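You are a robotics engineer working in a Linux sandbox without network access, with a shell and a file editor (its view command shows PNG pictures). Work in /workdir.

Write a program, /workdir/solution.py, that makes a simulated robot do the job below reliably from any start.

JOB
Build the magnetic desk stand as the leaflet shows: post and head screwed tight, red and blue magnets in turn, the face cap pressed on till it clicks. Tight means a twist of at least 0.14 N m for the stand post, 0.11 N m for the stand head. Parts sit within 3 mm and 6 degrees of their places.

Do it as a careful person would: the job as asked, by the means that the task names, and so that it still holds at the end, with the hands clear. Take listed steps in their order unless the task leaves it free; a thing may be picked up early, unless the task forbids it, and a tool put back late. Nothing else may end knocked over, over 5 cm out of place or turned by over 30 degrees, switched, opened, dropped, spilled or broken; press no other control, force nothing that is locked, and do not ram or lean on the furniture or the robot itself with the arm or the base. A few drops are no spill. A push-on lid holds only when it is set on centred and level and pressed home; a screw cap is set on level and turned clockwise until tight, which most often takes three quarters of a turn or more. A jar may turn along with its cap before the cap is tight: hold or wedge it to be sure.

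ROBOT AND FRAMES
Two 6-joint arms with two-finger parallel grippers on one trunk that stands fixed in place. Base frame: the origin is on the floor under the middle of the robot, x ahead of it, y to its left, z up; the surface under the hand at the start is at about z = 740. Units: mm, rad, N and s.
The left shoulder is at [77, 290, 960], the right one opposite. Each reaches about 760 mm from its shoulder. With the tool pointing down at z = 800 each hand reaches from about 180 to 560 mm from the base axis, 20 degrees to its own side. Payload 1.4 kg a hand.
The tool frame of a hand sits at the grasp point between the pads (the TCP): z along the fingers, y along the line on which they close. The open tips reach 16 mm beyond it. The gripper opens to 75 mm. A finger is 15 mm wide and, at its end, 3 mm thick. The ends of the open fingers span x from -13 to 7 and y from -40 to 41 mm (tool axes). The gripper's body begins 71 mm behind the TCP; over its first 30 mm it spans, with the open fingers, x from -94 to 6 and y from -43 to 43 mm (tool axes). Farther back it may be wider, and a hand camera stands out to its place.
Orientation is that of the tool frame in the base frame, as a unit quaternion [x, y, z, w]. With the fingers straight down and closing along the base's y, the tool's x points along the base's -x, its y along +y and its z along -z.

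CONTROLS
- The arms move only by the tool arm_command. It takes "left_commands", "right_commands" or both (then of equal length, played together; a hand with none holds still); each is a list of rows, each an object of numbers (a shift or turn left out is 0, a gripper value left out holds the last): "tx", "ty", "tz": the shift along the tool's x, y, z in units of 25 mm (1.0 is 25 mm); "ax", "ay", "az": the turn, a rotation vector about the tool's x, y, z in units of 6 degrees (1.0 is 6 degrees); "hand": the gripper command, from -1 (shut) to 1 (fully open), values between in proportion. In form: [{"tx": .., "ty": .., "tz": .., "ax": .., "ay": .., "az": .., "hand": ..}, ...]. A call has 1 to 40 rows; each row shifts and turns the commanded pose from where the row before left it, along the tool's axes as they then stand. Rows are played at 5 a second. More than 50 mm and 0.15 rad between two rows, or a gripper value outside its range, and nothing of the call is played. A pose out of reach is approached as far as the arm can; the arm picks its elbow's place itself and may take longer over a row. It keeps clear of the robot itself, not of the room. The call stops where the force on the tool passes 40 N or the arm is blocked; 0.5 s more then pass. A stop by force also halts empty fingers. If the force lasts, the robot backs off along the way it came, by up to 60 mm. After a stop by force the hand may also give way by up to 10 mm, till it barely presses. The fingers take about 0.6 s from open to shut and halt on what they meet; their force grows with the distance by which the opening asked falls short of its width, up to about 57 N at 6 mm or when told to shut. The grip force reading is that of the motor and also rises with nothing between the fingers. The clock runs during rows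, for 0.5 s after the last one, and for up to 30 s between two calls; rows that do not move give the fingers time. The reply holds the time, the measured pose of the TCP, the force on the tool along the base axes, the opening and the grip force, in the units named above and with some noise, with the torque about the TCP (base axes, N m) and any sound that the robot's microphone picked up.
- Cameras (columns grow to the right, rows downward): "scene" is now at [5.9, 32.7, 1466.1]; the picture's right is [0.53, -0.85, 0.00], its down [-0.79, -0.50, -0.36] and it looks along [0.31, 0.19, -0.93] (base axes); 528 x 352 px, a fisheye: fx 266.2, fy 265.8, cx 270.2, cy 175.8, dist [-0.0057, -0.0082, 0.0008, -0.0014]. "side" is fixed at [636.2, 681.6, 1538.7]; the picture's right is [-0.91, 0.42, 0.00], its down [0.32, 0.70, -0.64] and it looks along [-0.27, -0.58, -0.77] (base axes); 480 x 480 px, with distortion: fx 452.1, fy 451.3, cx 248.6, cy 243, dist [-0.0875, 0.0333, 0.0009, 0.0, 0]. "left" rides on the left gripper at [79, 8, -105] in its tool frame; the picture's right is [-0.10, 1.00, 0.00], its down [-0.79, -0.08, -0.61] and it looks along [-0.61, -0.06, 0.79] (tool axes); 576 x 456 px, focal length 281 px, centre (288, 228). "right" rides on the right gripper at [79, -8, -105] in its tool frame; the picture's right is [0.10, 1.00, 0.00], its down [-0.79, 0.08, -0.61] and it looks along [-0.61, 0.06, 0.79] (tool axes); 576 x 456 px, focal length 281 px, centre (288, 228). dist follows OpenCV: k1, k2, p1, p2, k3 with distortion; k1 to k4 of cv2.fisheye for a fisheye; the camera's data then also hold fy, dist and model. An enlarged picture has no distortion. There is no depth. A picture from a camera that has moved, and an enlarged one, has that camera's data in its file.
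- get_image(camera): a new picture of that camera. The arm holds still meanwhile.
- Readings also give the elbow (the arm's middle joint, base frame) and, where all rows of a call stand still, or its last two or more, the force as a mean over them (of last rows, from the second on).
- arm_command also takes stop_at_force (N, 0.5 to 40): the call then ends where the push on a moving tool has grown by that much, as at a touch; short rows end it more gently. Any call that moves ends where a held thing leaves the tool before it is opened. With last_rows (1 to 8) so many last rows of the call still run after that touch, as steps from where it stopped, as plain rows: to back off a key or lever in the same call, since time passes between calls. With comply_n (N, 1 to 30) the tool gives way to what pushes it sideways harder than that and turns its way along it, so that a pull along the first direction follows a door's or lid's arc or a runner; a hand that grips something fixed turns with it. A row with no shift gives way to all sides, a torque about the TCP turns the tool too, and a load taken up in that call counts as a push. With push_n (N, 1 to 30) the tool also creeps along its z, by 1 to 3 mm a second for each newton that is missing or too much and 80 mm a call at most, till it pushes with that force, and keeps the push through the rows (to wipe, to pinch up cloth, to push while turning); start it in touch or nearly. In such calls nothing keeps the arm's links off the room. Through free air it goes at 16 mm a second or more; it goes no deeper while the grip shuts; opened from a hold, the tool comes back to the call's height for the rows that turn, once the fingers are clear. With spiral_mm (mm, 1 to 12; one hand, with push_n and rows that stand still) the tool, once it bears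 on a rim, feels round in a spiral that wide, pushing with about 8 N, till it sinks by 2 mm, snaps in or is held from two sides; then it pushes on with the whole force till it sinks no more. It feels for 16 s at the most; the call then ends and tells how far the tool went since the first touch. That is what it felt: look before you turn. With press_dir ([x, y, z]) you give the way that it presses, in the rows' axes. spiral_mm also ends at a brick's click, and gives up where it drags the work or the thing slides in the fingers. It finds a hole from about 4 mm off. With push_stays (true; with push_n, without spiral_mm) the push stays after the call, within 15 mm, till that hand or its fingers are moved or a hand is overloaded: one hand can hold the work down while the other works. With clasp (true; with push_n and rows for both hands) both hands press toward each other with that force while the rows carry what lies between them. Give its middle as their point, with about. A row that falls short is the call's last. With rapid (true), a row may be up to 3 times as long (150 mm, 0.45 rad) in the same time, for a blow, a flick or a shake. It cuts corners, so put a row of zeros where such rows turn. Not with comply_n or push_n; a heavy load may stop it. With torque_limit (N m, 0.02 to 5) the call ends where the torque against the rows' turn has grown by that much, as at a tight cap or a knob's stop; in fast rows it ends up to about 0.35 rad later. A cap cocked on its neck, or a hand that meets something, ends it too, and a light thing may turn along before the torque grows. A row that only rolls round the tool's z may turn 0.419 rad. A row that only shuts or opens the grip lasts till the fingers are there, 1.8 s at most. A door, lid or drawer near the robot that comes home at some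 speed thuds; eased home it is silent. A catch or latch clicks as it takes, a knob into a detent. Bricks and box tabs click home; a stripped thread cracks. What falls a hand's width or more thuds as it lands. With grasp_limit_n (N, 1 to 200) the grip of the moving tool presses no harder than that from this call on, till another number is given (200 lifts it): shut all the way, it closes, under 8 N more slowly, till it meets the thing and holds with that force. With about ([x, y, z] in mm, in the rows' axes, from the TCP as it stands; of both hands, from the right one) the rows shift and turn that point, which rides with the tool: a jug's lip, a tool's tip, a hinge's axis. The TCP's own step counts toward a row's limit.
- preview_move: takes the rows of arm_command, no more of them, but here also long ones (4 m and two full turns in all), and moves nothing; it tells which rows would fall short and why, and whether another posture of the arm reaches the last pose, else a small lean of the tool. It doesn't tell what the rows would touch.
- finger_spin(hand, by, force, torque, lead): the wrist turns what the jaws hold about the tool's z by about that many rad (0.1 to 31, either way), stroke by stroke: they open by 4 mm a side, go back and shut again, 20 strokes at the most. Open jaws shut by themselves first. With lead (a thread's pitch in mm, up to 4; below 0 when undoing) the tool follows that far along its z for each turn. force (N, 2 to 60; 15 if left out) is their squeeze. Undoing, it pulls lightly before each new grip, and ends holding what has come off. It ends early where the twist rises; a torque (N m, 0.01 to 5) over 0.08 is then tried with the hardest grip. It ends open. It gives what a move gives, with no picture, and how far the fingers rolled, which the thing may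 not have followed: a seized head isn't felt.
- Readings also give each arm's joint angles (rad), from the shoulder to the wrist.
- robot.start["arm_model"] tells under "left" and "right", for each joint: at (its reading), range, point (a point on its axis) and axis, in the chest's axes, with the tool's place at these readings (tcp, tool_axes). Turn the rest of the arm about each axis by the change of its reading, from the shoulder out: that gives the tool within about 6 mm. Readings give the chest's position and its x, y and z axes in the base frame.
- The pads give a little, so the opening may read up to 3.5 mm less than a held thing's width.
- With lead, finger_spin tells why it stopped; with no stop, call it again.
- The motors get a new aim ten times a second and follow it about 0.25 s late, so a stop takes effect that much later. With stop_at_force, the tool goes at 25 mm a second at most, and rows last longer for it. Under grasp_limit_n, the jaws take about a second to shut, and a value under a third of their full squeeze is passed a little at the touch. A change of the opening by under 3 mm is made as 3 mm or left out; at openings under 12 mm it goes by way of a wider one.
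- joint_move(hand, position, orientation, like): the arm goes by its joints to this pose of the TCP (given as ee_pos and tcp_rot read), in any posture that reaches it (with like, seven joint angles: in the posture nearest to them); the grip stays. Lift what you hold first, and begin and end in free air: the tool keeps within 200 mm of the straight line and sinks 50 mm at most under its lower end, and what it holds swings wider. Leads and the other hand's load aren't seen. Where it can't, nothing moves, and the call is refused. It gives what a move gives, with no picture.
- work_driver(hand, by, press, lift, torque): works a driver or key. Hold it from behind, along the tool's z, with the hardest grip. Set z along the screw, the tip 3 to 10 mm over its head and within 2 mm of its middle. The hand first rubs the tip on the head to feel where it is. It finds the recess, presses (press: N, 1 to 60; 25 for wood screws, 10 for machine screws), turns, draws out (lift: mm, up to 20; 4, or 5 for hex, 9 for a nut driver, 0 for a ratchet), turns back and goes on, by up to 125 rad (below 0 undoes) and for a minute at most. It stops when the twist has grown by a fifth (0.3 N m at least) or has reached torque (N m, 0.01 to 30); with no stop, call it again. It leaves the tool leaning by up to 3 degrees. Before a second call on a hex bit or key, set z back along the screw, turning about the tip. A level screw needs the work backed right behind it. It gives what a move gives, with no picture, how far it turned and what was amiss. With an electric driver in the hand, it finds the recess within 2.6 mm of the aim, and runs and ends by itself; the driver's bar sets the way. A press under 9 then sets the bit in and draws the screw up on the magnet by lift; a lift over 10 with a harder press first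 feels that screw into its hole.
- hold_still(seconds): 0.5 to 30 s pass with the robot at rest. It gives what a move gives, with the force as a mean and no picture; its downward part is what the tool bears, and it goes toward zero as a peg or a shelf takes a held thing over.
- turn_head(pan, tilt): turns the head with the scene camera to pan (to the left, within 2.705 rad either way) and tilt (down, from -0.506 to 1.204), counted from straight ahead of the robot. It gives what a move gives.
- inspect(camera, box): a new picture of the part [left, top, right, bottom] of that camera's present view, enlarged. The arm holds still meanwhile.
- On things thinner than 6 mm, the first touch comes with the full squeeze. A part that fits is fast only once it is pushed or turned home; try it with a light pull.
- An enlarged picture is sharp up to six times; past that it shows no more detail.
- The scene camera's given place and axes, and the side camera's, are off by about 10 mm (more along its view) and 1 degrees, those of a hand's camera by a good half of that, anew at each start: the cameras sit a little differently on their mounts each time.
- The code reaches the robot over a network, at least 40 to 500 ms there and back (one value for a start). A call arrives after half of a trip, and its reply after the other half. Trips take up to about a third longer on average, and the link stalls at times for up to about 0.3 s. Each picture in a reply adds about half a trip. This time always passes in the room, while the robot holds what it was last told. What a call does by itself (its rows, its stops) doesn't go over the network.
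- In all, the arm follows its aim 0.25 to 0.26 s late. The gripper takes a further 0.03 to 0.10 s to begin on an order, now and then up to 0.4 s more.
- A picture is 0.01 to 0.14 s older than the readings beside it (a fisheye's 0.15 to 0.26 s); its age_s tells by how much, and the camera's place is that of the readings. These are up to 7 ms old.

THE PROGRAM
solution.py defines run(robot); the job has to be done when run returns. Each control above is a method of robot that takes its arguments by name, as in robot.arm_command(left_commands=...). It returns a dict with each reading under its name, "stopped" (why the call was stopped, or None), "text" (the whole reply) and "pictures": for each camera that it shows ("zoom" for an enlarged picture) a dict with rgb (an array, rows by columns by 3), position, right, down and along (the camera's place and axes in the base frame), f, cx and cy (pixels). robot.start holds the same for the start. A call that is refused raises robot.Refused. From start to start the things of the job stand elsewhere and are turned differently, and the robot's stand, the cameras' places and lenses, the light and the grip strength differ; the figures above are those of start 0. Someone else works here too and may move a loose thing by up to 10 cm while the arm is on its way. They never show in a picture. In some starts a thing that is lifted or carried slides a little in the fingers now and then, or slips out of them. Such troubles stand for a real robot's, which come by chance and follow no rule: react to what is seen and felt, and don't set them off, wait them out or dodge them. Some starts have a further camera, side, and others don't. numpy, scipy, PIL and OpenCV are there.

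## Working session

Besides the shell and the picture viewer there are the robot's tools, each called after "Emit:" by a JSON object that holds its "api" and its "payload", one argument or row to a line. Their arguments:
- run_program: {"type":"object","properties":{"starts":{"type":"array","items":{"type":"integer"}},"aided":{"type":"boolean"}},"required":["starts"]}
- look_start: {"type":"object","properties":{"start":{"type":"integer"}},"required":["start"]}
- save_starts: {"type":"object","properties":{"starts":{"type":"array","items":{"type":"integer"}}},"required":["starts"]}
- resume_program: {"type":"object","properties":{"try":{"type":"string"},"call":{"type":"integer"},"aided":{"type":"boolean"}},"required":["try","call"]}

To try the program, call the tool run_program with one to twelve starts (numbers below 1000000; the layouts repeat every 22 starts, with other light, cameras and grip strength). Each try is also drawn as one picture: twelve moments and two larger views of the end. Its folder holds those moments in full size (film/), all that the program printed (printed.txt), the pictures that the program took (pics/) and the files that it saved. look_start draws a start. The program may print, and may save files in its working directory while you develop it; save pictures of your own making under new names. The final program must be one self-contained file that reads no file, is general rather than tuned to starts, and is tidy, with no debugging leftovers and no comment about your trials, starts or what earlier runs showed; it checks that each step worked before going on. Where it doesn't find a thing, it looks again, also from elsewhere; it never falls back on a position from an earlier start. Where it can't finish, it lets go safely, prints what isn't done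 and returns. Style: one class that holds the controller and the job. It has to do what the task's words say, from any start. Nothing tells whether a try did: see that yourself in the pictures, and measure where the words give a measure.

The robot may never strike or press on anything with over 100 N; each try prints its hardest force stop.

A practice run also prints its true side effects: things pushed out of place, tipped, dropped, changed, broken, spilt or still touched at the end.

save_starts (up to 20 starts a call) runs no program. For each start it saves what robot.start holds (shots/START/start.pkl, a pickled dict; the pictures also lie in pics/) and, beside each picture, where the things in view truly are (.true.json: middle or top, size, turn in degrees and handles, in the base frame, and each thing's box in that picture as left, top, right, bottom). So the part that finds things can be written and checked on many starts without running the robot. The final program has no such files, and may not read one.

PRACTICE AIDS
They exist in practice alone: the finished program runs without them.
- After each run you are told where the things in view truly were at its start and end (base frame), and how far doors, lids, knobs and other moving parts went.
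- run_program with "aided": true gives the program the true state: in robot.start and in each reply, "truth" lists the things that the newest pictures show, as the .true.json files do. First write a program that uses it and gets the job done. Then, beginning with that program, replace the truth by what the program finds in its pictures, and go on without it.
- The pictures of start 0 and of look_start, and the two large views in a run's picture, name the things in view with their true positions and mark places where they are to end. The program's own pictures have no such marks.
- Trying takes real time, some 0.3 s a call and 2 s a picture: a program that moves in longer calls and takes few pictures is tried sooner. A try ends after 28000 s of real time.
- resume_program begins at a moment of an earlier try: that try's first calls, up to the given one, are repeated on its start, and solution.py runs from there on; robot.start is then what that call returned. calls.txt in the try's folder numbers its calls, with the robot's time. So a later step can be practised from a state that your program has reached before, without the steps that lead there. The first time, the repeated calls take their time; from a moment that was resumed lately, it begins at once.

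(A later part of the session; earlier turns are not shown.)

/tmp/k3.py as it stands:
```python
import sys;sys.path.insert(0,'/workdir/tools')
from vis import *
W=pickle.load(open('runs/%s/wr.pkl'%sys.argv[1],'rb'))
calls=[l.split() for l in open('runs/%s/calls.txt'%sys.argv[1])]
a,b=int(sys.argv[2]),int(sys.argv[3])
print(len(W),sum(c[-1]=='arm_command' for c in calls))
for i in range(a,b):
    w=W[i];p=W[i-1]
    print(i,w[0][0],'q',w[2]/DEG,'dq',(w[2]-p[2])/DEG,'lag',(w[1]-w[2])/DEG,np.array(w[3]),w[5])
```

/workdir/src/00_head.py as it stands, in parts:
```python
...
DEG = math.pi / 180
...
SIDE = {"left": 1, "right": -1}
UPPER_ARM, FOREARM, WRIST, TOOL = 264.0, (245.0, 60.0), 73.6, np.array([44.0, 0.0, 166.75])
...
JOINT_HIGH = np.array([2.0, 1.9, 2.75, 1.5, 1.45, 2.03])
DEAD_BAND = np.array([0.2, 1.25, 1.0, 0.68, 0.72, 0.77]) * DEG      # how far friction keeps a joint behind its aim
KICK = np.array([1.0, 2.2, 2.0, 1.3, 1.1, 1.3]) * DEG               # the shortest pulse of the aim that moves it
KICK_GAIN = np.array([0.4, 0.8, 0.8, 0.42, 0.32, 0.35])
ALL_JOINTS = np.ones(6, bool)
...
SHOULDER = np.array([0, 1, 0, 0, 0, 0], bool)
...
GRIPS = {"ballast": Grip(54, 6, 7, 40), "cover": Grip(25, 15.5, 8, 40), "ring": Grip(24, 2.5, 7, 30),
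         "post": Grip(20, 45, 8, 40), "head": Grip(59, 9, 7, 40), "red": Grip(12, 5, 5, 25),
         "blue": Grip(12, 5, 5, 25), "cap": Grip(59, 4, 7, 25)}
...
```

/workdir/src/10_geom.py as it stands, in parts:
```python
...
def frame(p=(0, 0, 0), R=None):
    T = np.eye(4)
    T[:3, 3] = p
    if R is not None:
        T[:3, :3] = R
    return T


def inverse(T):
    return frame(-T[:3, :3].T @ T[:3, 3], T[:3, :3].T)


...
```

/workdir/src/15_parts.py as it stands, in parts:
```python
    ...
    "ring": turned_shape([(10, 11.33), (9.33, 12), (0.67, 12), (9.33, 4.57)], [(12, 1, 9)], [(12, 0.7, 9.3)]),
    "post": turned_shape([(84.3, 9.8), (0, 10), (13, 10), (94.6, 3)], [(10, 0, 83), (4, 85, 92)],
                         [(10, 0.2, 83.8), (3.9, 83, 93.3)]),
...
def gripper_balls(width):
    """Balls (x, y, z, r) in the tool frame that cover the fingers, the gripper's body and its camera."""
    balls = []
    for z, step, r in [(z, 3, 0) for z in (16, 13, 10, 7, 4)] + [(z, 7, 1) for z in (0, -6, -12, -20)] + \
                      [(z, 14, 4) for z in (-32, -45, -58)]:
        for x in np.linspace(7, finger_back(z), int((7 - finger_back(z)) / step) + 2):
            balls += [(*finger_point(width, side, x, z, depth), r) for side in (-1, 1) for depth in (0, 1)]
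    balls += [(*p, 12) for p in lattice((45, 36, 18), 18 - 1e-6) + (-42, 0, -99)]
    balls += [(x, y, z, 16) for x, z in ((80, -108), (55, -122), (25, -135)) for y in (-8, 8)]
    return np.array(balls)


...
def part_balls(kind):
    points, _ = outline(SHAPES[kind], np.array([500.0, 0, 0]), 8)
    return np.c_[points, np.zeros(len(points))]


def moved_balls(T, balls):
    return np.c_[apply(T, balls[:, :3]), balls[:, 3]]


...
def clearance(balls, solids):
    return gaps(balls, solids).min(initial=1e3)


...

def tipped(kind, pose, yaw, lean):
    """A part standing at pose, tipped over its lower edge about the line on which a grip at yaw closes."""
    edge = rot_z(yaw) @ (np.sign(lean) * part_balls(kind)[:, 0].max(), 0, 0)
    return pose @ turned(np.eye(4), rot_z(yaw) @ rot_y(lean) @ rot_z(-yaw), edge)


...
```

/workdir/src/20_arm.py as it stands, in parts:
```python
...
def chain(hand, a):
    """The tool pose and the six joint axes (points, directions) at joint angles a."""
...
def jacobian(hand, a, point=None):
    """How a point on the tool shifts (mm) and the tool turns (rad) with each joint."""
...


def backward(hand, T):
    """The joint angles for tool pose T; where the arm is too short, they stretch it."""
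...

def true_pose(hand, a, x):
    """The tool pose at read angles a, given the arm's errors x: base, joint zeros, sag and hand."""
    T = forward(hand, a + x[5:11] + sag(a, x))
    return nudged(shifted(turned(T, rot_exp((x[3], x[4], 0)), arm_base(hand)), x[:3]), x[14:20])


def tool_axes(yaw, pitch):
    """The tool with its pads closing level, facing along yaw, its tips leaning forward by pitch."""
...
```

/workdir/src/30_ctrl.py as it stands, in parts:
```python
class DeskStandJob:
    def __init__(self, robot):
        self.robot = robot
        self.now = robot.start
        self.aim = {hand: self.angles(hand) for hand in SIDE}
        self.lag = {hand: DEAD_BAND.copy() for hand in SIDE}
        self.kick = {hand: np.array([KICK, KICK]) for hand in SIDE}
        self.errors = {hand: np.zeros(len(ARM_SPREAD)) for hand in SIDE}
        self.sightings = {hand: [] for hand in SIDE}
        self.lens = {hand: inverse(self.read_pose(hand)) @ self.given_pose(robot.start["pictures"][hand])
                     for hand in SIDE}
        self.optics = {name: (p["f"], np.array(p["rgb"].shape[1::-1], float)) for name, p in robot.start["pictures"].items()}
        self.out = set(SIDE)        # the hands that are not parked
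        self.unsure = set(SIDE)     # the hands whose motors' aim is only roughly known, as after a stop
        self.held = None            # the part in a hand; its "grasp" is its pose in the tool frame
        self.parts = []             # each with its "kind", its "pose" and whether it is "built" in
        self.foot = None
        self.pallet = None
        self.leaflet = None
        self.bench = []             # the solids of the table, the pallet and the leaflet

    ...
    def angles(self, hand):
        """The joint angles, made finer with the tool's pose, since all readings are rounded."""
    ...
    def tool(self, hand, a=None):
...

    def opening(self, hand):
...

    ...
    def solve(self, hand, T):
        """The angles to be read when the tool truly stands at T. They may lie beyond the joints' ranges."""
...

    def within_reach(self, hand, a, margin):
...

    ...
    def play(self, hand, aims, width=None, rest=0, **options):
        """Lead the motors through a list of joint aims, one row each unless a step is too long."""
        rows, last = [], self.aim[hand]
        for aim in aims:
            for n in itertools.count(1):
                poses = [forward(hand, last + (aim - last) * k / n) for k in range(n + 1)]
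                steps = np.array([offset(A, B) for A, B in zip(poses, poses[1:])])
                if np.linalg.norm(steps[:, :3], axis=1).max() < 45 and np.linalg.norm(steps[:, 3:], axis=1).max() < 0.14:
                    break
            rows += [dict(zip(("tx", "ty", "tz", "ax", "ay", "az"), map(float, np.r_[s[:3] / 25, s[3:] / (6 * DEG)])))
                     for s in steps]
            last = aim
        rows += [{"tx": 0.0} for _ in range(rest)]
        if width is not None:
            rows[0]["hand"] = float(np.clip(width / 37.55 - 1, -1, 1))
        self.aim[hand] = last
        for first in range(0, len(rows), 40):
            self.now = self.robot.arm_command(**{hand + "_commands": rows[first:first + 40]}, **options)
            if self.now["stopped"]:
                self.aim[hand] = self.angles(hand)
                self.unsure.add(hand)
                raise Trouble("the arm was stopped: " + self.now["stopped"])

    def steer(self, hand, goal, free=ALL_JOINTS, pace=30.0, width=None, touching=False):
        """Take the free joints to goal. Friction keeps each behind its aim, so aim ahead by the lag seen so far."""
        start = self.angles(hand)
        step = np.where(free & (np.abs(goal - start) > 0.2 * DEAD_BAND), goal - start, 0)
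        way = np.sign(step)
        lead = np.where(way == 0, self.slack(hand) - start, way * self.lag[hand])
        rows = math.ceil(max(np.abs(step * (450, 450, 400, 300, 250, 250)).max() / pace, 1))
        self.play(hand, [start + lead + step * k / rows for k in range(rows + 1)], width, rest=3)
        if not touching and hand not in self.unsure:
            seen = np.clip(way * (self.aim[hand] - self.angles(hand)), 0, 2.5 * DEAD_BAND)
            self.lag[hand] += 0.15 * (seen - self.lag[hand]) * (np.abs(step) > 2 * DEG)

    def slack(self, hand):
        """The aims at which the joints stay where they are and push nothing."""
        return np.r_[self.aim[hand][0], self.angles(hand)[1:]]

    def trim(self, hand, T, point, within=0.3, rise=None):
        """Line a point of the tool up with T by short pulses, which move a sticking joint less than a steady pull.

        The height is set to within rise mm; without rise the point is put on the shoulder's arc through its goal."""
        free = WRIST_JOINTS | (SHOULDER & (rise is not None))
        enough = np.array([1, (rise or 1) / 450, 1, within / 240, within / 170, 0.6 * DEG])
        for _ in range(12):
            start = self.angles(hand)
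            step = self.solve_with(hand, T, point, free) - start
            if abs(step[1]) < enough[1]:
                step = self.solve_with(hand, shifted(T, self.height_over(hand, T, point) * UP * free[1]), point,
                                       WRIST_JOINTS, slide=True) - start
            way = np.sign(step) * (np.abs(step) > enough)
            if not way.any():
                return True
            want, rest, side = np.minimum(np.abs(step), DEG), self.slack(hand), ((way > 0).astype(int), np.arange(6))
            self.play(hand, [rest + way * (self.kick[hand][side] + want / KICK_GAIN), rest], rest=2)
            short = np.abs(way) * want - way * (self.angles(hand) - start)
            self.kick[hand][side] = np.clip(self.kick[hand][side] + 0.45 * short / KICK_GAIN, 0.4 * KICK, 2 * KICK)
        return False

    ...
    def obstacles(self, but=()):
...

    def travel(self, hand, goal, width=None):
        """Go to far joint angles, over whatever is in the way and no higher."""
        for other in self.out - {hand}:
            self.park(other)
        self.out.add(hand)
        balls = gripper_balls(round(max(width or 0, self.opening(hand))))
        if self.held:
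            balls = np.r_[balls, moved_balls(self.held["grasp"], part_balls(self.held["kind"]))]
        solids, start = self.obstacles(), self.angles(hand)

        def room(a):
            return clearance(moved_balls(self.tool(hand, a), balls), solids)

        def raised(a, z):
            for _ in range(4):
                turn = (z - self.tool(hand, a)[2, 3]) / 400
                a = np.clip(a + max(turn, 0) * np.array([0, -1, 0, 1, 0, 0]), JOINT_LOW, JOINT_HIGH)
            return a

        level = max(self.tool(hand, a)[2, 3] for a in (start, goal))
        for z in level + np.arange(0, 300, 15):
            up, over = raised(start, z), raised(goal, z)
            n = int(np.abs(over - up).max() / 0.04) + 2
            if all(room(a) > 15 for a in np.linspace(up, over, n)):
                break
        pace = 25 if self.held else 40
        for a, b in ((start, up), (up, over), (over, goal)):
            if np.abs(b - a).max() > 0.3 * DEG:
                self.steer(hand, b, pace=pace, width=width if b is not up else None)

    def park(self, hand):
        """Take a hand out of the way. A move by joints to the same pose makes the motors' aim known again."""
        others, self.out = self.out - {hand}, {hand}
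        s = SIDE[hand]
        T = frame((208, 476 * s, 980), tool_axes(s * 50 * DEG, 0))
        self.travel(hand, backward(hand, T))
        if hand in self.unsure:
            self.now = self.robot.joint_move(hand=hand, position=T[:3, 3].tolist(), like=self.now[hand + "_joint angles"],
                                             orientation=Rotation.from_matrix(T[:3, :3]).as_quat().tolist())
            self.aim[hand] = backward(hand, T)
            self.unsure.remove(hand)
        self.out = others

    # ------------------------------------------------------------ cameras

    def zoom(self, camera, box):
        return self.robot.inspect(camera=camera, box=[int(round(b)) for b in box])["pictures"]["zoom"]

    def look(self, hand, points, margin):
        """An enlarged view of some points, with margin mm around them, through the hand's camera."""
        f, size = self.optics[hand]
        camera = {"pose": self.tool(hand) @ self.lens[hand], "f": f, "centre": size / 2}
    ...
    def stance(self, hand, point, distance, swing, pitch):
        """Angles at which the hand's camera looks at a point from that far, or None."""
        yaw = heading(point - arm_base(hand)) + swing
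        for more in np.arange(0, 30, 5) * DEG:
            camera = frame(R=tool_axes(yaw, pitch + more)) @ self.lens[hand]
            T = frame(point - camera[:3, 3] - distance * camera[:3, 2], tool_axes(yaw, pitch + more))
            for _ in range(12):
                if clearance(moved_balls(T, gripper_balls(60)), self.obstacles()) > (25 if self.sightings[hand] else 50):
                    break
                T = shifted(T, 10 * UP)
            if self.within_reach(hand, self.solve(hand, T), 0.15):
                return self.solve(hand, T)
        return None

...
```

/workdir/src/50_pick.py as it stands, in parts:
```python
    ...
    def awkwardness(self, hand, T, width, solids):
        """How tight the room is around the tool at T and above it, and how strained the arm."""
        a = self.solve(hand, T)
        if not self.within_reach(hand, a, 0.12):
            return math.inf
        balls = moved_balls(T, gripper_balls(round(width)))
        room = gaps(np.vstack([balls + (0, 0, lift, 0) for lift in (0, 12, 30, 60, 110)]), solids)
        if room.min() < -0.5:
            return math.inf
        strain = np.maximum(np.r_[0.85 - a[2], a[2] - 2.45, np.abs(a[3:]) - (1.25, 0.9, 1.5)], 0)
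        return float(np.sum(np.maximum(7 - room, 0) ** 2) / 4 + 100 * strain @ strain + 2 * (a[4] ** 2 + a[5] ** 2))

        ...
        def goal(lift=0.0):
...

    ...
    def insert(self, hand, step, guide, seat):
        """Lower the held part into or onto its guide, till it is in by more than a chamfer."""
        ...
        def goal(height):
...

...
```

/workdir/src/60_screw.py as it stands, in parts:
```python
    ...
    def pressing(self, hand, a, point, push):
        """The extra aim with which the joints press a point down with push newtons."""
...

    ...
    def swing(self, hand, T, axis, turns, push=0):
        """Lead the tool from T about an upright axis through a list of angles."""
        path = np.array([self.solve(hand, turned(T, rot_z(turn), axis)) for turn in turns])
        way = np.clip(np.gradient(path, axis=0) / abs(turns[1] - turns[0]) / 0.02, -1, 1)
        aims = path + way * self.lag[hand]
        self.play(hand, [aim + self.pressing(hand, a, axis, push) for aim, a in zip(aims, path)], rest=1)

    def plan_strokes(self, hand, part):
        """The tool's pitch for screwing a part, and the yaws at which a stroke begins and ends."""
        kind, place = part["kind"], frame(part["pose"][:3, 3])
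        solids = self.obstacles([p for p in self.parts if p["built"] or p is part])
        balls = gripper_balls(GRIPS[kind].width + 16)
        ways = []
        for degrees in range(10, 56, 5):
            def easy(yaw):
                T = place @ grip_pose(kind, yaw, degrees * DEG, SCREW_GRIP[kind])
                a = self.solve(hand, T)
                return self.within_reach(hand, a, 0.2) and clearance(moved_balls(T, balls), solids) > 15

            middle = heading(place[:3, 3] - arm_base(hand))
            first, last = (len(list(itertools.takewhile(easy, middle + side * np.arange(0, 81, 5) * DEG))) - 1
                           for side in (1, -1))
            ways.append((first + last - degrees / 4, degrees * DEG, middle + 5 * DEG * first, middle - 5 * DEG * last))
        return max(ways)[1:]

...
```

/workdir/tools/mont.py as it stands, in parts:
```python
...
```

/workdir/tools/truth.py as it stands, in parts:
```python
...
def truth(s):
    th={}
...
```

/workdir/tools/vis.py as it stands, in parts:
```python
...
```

View /workdir/v/m.png

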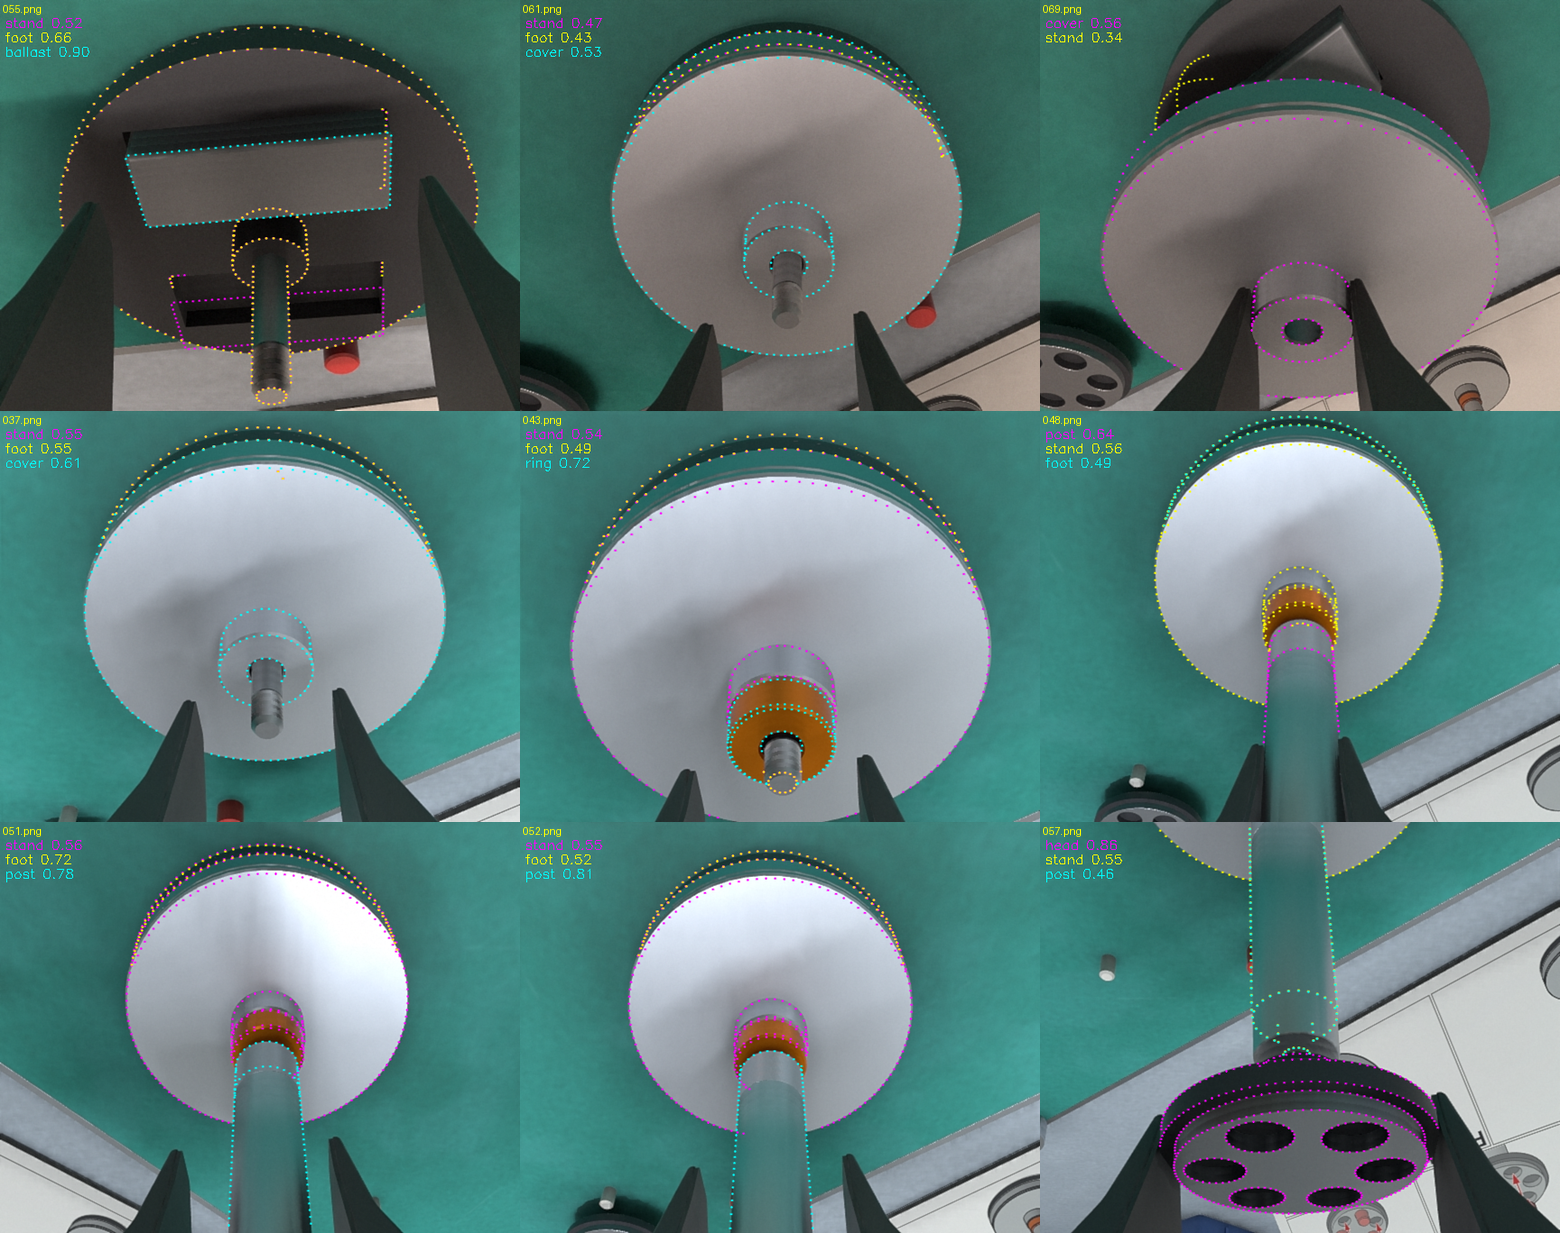

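```bash
cd /workdir && python3 tools/mont.py 4 400 runs/025_start0/v/0{32,33,34,35,36,37,39,45,50,51,53}.png runs/025_start1/v/044.png; python3 /tmp/k3.py 025_start0 108 135 | cut -c1-190
```

```text
394 395
108 l q [-33.58  51.38  72.3   46.59   7.9  -31.63] dq [-0.03 -0.    0.    0.    0.09 -0.01] lag [-0.3   0.   -0.   -0.   -0.09  0.01] [-1.7  2.6  0.7] ballast
109 l q [-33.64  51.35  72.3   46.54   7.91 -31.61] dq [-0.05 -0.02 -0.   -0.05  0.01  0.02] lag [-0.24  0.02  0.    0.05 -0.01 -0.02] [-0.2  0.9 -0.2] ballast
110 l q [-33.66  51.36  72.27  46.51   7.9  -31.62] dq [-0.02  0.01 -0.02 -0.02 -0.01 -0.01] lag [-0.22 -0.01  0.02  0.02  0.01  0.01] [-0.1 -0.6 -1.3] ballast
111 l q [-33.77  51.41  72.2   46.4    7.9  -31.61] dq [-0.12  0.05 -0.07 -0.11 -0.    0.01] lag [-0.11 -0.05  0.07  0.11  0.   -0.01] [ 0.1 -0.3 -0.6] ballast
112 l q [-33.73  51.36  72.29  46.3    7.92 -31.67] dq [ 0.04 -0.05  0.09 -0.11  0.02 -0.06] lag [-0.15  0.05 -0.09  0.11 -0.02  0.06] [ 0.3  1.5 -0.8] ballast
113 l q [-33.72  51.37  72.27  46.27   7.9  -31.63] dq [ 0.01  0.01 -0.02 -0.03 -0.03  0.04] lag [-0.16 -0.01  0.02  0.03  0.03 -0.04] [ 0.  -0.6 -1. ] ballast
114 l q [-33.73  51.38  72.22  46.21   7.92 -31.67] dq [-0.01  0.01 -0.06 -0.06  0.02 -0.04] lag [-0.15 -0.01  0.06  0.06 -0.02  0.04] [ 1.9 -1.  -0.3] ballast
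115 l q [-33.76  51.4   72.19  46.18   7.94 -31.68] dq [-0.04  0.02 -0.02 -0.03  0.02 -0.01] lag [-0.12 -0.02  0.02  0.03 -0.02  0.01] [ 1.2 -1.1 -0.6] ballast
116 l q [-33.75  51.37  72.27  46.11   7.94 -31.68] dq [ 0.01 -0.03  0.08 -0.07  0.    0.  ] lag [-0.13  0.03 -0.08  0.07 -0.   -0.  ] [-1.5 -0.2 -0.9] ballast
117 l q [-33.76  51.38  72.28  46.16   8.   -32.48] dq [-0.01  0.01  0.    0.06  0.06 -0.81] lag [-0.12 -0.01 -0.   -0.06 -0.06  0.81] [-1.2  1.  -1.6] ballast
118 l q [-33.84  51.4   72.22  46.2    8.19 -32.58] dq [-0.08  0.02 -0.06  0.04  0.2  -0.1 ] lag [-0.04 -0.02  0.06 -0.04 -0.2   0.1 ] [ 0.5 -1.  -1.2] ballast
119 l q [-33.89  51.4   72.23  46.15   8.31 -32.59] dq [-0.05  0.01  0.01 -0.06  0.12 -0.01] lag [ 0.01 -0.01 -0.01  0.06 -0.12  0.01] [ 0.5 -0.6 -0.3] ballast
120 l q [-33.89  51.39  72.22  46.14   8.31 -32.59] dq [ 0.01 -0.01 -0.01 -0.    0.    0.  ] lag [ 0.01  0.01  0.01  0.   -0.   -0.  ] [-0.3 -0.3  0.4] ballast
121 l q [-33.83  51.4   72.21  46.12   8.36 -32.57] dq [ 0.06  0.01 -0.01 -0.03  0.05  0.01] lag [-0.05 -0.01  0.01  0.03 -0.05 -0.01] [ 0.5 -0.2  0.4] ballast
122 l q [-33.8   51.37  72.29  46.     8.39 -32.59] dq [ 0.03 -0.03  0.08 -0.11  0.03 -0.02] lag [-0.08  0.03 -0.08  0.11 -0.03  0.02] [-0.5  0.4 -0.5] ballast
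123 l q [-33.8   51.37  72.27  45.98   8.41 -32.59] dq [-0.   -0.   -0.02 -0.02  0.02  0.  ] lag [-0.08  0.    0.02  0.02 -0.02 -0.  ] [-0.4 -0.9 -1.1] ballast
124 l q [-33.8   51.37  72.3   45.89   8.38 -32.59] dq [-0.    0.    0.03 -0.09 -0.03 -0.  ] lag [-0.08 -0.   -0.03  0.09  0.03  0.  ] [ 0.1 -0.1 -0.6] ballast
125 l q [-33.89  51.42  72.2   45.89   8.35 -32.58] dq [-0.09  0.05 -0.1   0.   -0.03  0.01] lag [ 0.01 -0.05  0.1  -0.    0.03 -0.01] [-0.5 -0.2 -0.2] ballast
126 l q [-33.93  51.43  72.19  45.88   8.38 -32.6 ] dq [-0.04  0.01 -0.01 -0.01  0.03 -0.01] lag [ 0.05 -0.01  0.01  0.01 -0.03  0.01] [-0.8  1.6 -1.6] ballast
127 l q [-34.    51.42  72.19  45.87   8.6  -32.61] dq [-0.07 -0.01 -0.   -0.01  0.22 -0.01] lag [ 0.12  0.01  0.    0.01 -0.22  0.01] [-0.4  0.3 -0.8] ballast
128 l q [-34.02  51.43  72.19  45.87   8.71 -32.62] dq [-0.02  0.   -0.01  0.    0.1  -0.  ] lag [ 0.14 -0.    0.01 -0.   -0.1   0.  ] [-0.7  0.5 -0.5] ballast
129 l q [-33.91  52.2   72.35  45.8    8.4  -32.6 ] dq [ 0.11  0.77  0.16 -0.07 -0.31  0.01] lag [ 0.03  2.8  -0.16  0.07  0.31 -0.01] [-1.7  2.3  5.7] ballast
130 l q [-33.7   51.91  72.19  46.01   8.9  -33.56] dq [ 0.21 -0.29 -0.16  0.21  0.5  -0.95] lag [ 0.08 -2.73  0.16 -0.21  1.04 -0.73] [ 2.6 -2.  -2. ] ballast
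131 l q [-33.94  52.09  72.21  45.9    8.89 -33.59] dq [-0.24  0.18  0.02 -0.11 -0.   -0.04] lag [-0.13 -0.18 -0.02 -1.26  1.05  0.04] [-0.9  1.2 -1.4] ballast
132 l q [-33.99  52.07  72.24  44.63   9.79 -33.58] dq [-0.05 -0.02  0.04 -1.27  0.9   0.01] lag [-0.08  0.02 -0.04  1.27 -0.9  -0.01] [-0.3  0.8 -0.6] ballast
133 l q [-34.02  52.08  72.23  44.62   9.93 -33.59] dq [-0.03  0.01 -0.02 -0.01  0.14 -0.01] lag [-0.05 -0.01  0.02  0.01 -0.14  0.01] [-0.7  0.4 -0.2] ballast
134 l q [-33.98  52.06  72.23  44.62   9.8  -33.58] dq [ 0.04 -0.01  0.    0.   -0.14  0.01] lag [-0.1   0.01 -0.   -0.    0.14 -0.01] [ 0.3  0.1 -2.1] ballast
```

View /workdir/v/m.png

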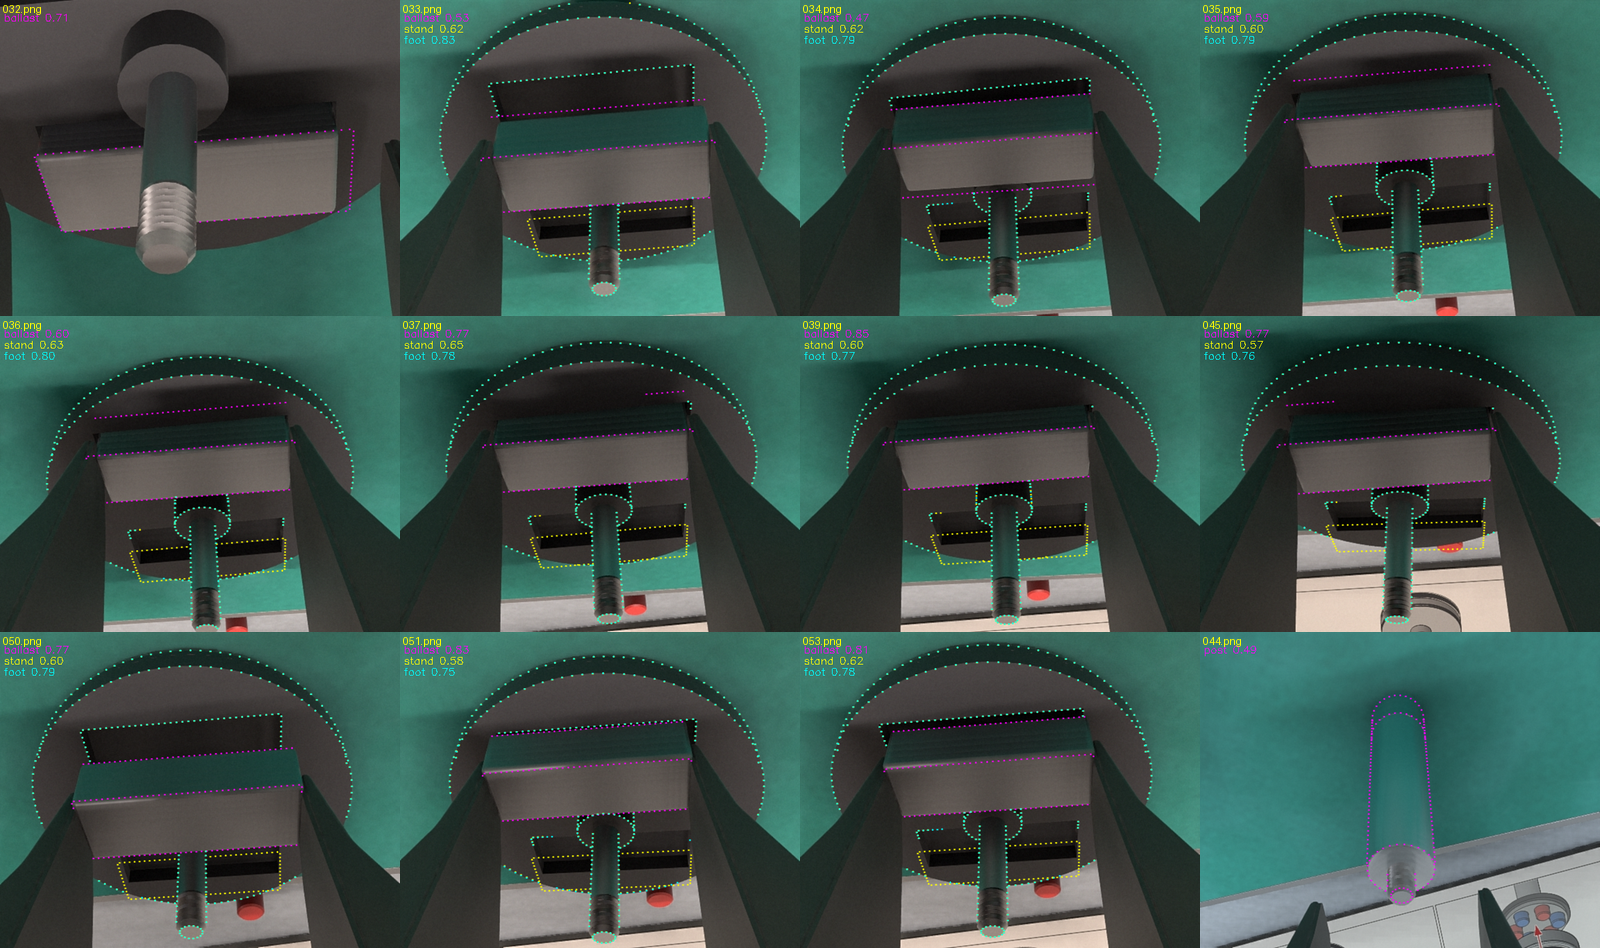

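```bash
cd /workdir
cat > /tmp/ed.py <<'E'
def sub(path,old,new):
    s=open(path).read()
    assert s.count(old)==1,(path,s.count(old),old)
    open(path,'w').write(s.replace(old,new))
def between(path,a,b,new):
    s=open(path).read()
    i=s.index(a);j=s.index(b,i) if b else len(s)
    open(path,'w').write(s[:i]+new+s[j:])
E
python3 - <<'E'
import sys;sys.path.insert(0,'/tmp')
from ed import *
between('src/00_head.py','DEAD_BAND =','KICK_GAIN','''DEAD_BAND = np.array([0.25, 1.27, 0.97, 0.72, 0.74, 0.78]) * DEG    # how far friction keeps a joint behind its aim
DROOP = np.array([0, 0.27, 0.22, 0, 0, 0]) * DEG                    # how far weight pulls it past its aim
SCATTER = np.array([0.2, 0.4, 0.45, 0.4, 0.2, 0.25]) * DEG          # how much the place where it sticks varies
AIM_DOUBT = np.diag(np.r_[2, 2, 2, np.array([0.3] * 3 + [0.1] * 6) * DEG] ** 2)
KICK = np.array([1.0, 1.9, 2.0, 1.3, 1.1, 1.3]) * DEG               # the shortest pulse of the aim that moves it
''')
between('src/20_arm.py','def sag','def true_pose','''def levers(a):
    """How far out the wrist is from the shoulder, the elbow and the wrist's pitch joint."""
    forearm = FOREARM[0] * math.sin(a[1] + a[2]) - FOREARM[1] * math.cos(a[1] + a[2])
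    return np.cumsum([WRIST * math.sin(a[1] + a[2] + a[3]), forearm, UPPER_ARM * math.sin(a[1])])[::-1]


def sag(a, x):
    """How far the arm's own weight bends each joint beyond its reading."""
    return np.r_[0, x[11:14] * levers(a) / 500, 0, 0]


def burden(a):
    """By what factor the arm's own weight changes each joint's friction."""
    return np.r_[1, 0.24 + abs(levers(a)[0]) / 500, 1, 1, 1, 1]


def arm_balls(hand, a, width):
    """Balls in the tool frame that cover the gripper, the wrist and the forearm."""
    T, points, axes = chain(hand, a)
    balls = [(*(points[4] + out * axes[4]), 36) for out in (45, 72)]
    balls += [(*p, 42) for p in np.linspace(points[3], points[2], 6)]
    return np.r_[gripper_balls(round(width)), moved_balls(inverse(T), np.array(balls))]


''')
sub('src/15_parts.py','''    balls += [(x, y, z, 16) for x, z in ((80, -108), (55, -122), (25, -135)) for y in (-8, 8)]
''','''    balls += [(x, y, z, 16) for x, z in ((82, -108), (55, -116), (28, -120), (0, -124)) for y in (-8, 8)]
    balls += [(-TOOL[0], 0, z, 33) for z in (-120, -145, -170, -195)]
''')
sub('src/15_parts.py','[(84.3, 9.8), (0, 10), (13, 10), (94.6, 3)]','[(84.3, 9.8), (0, 10), (94.6, 3)]')
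sub('src/15_parts.py','''R)



def tipped''','''R)


def tipped''')
C='src/30_ctrl.py'
sub(C,'''        self.kick = {''','''        self.doubt = {hand: AIM_DOUBT.copy() for hand in SIDE}
        self.kick = {''')
sub(C,'''        self.unsure = set(SIDE)     # the hands whose motors' aim is only roughly known, as after a stop
''','')
sub(C,'''                self.unsure.add(hand)
''','''                self.doubt[hand] = 4 * AIM_DOUBT
''')
between(C,'    def steer(','    def trim(','''    def steer(self, hand, goal, free=ALL_JOINTS, pace=30.0, width=None, touching=False):
        """Take the free joints to goal. Friction keeps each behind its aim, so aim ahead by that lag."""
        start = self.angles(hand)
        step = np.where(free & (np.abs(goal - start) > 0.2 * DEAD_BAND), goal - start, 0)
        rows = math.ceil(max(np.abs(step * (450, 450, 400, 300, 250, 250)).max() / pace, 1))
        path, still = np.linspace(start, start + step, rows + 1), self.slack(hand)
        self.play(hand, [np.where(step == 0, still, self.lead(hand, a, np.sign(step))) for a in path], width, rest=3)
        moved = self.angles(hand) - start
        if not touching and np.abs(moved).max() > 2 * DEG:
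            self.note_lag(hand, np.sign(step) * (moved * np.sign(step) > 2 * DEG))

    def lead(self, hand, a, way):
        """The aim at which the joints, moving that way, come to angles a."""
        return a + way * self.lag[hand] * burden(a) - DROOP

    def note_lag(self, hand, way):
        """The motors' aim cannot be read. Correct it and the joints' lags by where a free move has ended."""
        a, moved, doubt = self.angles(hand), way != 0, self.doubt[hand] + AIM_DOUBT / 500
        rates = np.linalg.inv(jacobian(hand, self.aim[hand], np.array([400.0, 0, 850])))
        H = np.c_[rates, -np.diag(way * burden(a))][moved]
        expected = H @ doubt @ H.T + np.diag(SCATTER[moved] ** 2)
        limit = 2 * np.sqrt(np.diag(expected))
        gain = doubt @ H.T @ np.linalg.inv(expected)
        change = gain @ np.clip((self.lead(hand, a, way) - self.aim[hand])[moved], -limit, limit)
        self.aim[hand] = self.aim[hand] + rates @ change[:6]
        self.lag[hand] += change[6:]
        self.doubt[hand] = doubt - gain @ H @ doubt

    def slack(self, hand):
        """The aims at which the joints stay where they are and push nothing."""
        return np.r_[self.aim[hand][0], (self.angles(hand) - DROOP)[1:]]

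''')
sub(C,'''            want, rest, side = np.minimum(np.abs(step), DEG), self.slack(hand), ((way > 0).astype(int), np.arange(6))
            self.play(hand, [rest + way * (self.kick[hand][side] + want / KICK_GAIN), rest], rest=2)
''','''            want = np.minimum(np.abs(step), np.where(SHOULDER, 0.5, 1) * DEG)
            rest, side = self.slack(hand), ((way > 0).astype(int), np.arange(6))
            self.play(hand, [rest + way * burden(start) * (self.kick[hand][side] + want / KICK_GAIN), rest], rest=2)
''')
sub(C,'''        balls = gripper_balls(round(max(width or 0, self.opening(hand))))
        if self.held:
            balls = np.r_[balls, moved_balls(self.held["grasp"], part_balls(self.held["kind"]))]
        solids, start = self.obstacles(), self.angles(hand)

        def room(a):
            return clearance(moved_balls(self.tool(hand, a), balls), solids)
''','''        load = moved_balls(self.held["grasp"], part_balls(self.held["kind"])) if self.held else np.zeros((0, 4))
        solids, start, widest = self.obstacles(), self.angles(hand), max(width or 0, self.opening(hand))

        def room(a):
            return clearance(moved_balls(self.tool(hand, a), np.r_[arm_balls(hand, a, widest), load]), solids)
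''')
between(C,'    def park(','    # ------------------------------------------------------------ cameras','''    def park(self, hand):
        others, self.out = self.out - {hand}, {hand}
        self.travel(hand, backward(hand, frame((208, 476 * SIDE[hand], 980), tool_axes(SIDE[hand] * 50 * DEG, 0))))
        self.out = others

''')
sub(C,'''                if clearance(moved_balls(T, gripper_balls(60)), self.obstacles()) > (25 if self.sightings[hand] else 50):
''','''                balls = moved_balls(T, arm_balls(hand, self.solve(hand, T), 60))
                if clearance(balls, self.obstacles()) > (25 if self.sightings[hand] else 50):
''')
sub('src/50_pick.py','''        balls = moved_balls(T, gripper_balls(round(width)))
''','''        balls = moved_balls(T, arm_balls(hand, a, width))
''')
sub('src/60_screw.py','''        low''','''        low''') if 0 else 0
sub('src/60_screw.py','''        aims = path + way * self.lag[hand]
        self.play(hand, [aim + self.pressing(hand, a, axis, push) for aim, a in zip(aims, path)], rest=1)
''','''        self.play(hand, [self.lead(hand, a, w) + self.pressing(hand, a, axis, push) for a, w in zip(path, way)], rest=1)
''')
sub('src/60_screw.py','''        balls = gripper_balls(GRIPS[kind].width + 16)
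''','')
sub('src/60_screw.py','''                return self.within_reach(hand, a, 0.2) and clearance(moved_balls(T, balls), solids) > 15
''','''                return (self.within_reach(hand, a, 0.2) and
                        clearance(moved_balls(T, arm_balls(hand, a, GRIPS[kind].width + 16)), solids) > 15)
''')
E
cat tools/sv.py | head -40; python3 -c "
import sys;sys.path.insert(0,'tools')
from truth import truth
for s in (2,5,6):
  for t in truth(s):
    if t['tilt'] or t['name'].startswith('stand f'):print(s,t)
"; ls shots/6 shots/6/pics
```

```text
import sys,time;sys.path.insert(0,'/workdir/tools')
from vis import *
exec(compile(''.join(open(f).read() for f in sorted(glob.glob('/workdir/src/[3-8]*.py'))),'ctrl','exec'))
from tiles import tiles
KIND={'stand foot':'foot','ballast weight':'ballast','foot cover':'cover','trim ring':'ring','stand post':'post','stand head':'head','red magnet':'red','blue magnet':'blue','face cap':'cap'}
class Fake:
    def __init__(s,n):s.W,s.T=tiles(n);s.T=list(s.T)
    def turn_head(s,**k):pass
    def hold_still(s,**k):pass
    def get_image(s,**k):return {'pictures':{'scene':s.W}}
    def inspect(s,**k):return {'pictures':{'zoom':s.T.pop(0)}}
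ims=[]
for n in map(int,sys.argv[1:]):
    j=DeskStandJob.__new__(DeskStandJob);j.robot=Fake(n);j.park=lambda h:0;j.pallet=None;j.out=set();j.foot=None;j.parts=[];j.held=None;j.optics={'scene':(266,np.array([528,352.]))}
    t=time.time();v=j.overview();j.find_bench(v);t1=time.time();j.take_stock(v)
    tr=truth(n%22);c=next(np.array(x['centre']) for x in tr if 'pallet' in x['name'])
    D=frame((*c[:2],MAT))@inverse(j.pallet);out=[]
    for p in j.parts:
        m=middle_of(p['kind'],D@p['pose']);cand=[x for x in tr if KIND.get(x['name'])==p['kind']]
        x=min(cand,key=lambda x:np.linalg.norm(x['centre']-m),default=dict(centre=m*0,tilt=0));e=m-x['centre']
        sh=fit_shape(v,SHAPES[p['kind']],p['pose'],(p['pose'],spread(*[.1]*6)),(2,))[2]
        out.append('%s %.2f'%(p['kind'],sh)+(' e%s'%e.round(0) if np.abs(e).max()>3 else '')+(' t%d/%d'%(tilt_of(p['pose'])/DEG,x['tilt']) if max(tilt_of(p['pose'])/DEG,x['tilt'])>6 else ''))
    print(n,len(j.parts),'%.1f+%.1fs'%(t1-t,time.time()-t1),(j.pallet[:3,3]-c)[:2],'%.1f'%(heading(j.pallet[:3,0])/DEG),'leaf',apply(D,j.leaflet[[0,4]].mean(0))[:2],'|',', '.join(out))
    im=draw(v,[(SHAPES[p['kind']],p['pose']) for p in j.parts]+[(MAT_SHAPE,j.pallet)])
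    cv2.polylines(im,[cv2.convexHull(project(v,j.leaflet).astype(np.int32))],True,(255,0,0));ims.append(im)
mont(ims,2,900)
2 {'name': 'stand foot', 'centre': [430.0, 100.0, 780.0], 'size': [100.0, 100.0, 56.0], 'yaw': -90.0, 'tilt': 0, 'foot_top_z': [752.0, 808.0], 'box': [179, 166, 259, 238]}
2 {'name': 'stand head', 'centre': [221.0, 80.0, 755.0], 'size': [59.0, 59.0, 23.0], 'yaw': 62.0, 'tilt': 37, 'foot_top_z': [723.0, 788.0], 'box': [79, 0, 150, 34]}
5 {'name': 'foot cover', 'centre': [457.0, 408.0, 763.0], 'size': [100.0, 100.0, 25.0], 'yaw': -142.0, 'tilt': 13, 'foot_top_z': [735.0, 791.0], 'box': [436, 166, 508, 231]}
5 {'name': 'red magnet', 'centre': [226.0, 136.0, 746.0], 'size': [12.0, 12.0, 12.0], 'yaw': 94.0, 'tilt': 90, 'foot_top_z': [737.0, 754.0], 'box': [248, 30, 262, 46]}
5 {'name': 'stand foot', 'centre': [430.0, 50.0, 780.0], 'size': [100.0, 100.0, 56.0], 'yaw': -90.0, 'tilt': 0, 'foot_top_z': [752.0, 808.0], 'box': [190, 181, 259, 240]}
6 {'name': 'blue magnet', 'centre': [384.0, 44.0, 746.0], 'size': [12.0, 12.0, 12.0], 'yaw': 88.0, 'tilt': 90, 'foot_top_z': [738.0, 753.0], 'box': [141, 178, 153, 190]}
6 {'name': 'face cap', 'centre': [711.0, -191.0, 755.0], 'size': [59.0, 59.0, 16.0], 'yaw': 77.0, 'tilt': 14, 'foot_top_z': [738.0, 771.0], 'box': [90, 330, 104, 346]}
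6 {'name': 'foot cover', 'centre': [569.0, 453.0, 764.0], 'size': [100.0, 100.0, 25.0], 'yaw': 141.0, 'tilt': 14, 'foot_top_z': [735.0, 793.0], 'box': [417, 231, 473, 277]}
6 {'name': 'red magnet', 'centre': [380.0, 156.0, 746.0], 'size': [12.0, 12.0, 12.0], 'yaw': 88.0, 'tilt': 90, 'foot_top_z': [737.0, 754.0], 'box': [222, 164, 233, 177]}
6 {'name': 'stand foot', 'centre': [580.0, 100.0, 780.0], 'size': [100.0, 100.0, 56.0], 'yaw': -90.0, 'tilt': 0, 'foot_top_z': [752.0, 808.0], 'box': [223, 262, 256, 309]}
shots/6:
pics
start.pkl

shots/6/pics:
000_left.json
000_left.png
000_left.true.json
000_right.json
000_right.png
000_right.true.json
000_scene.json
000_scene.png
000_scene.true.json
000_side.json
000_side.png
000_side.true.json
```

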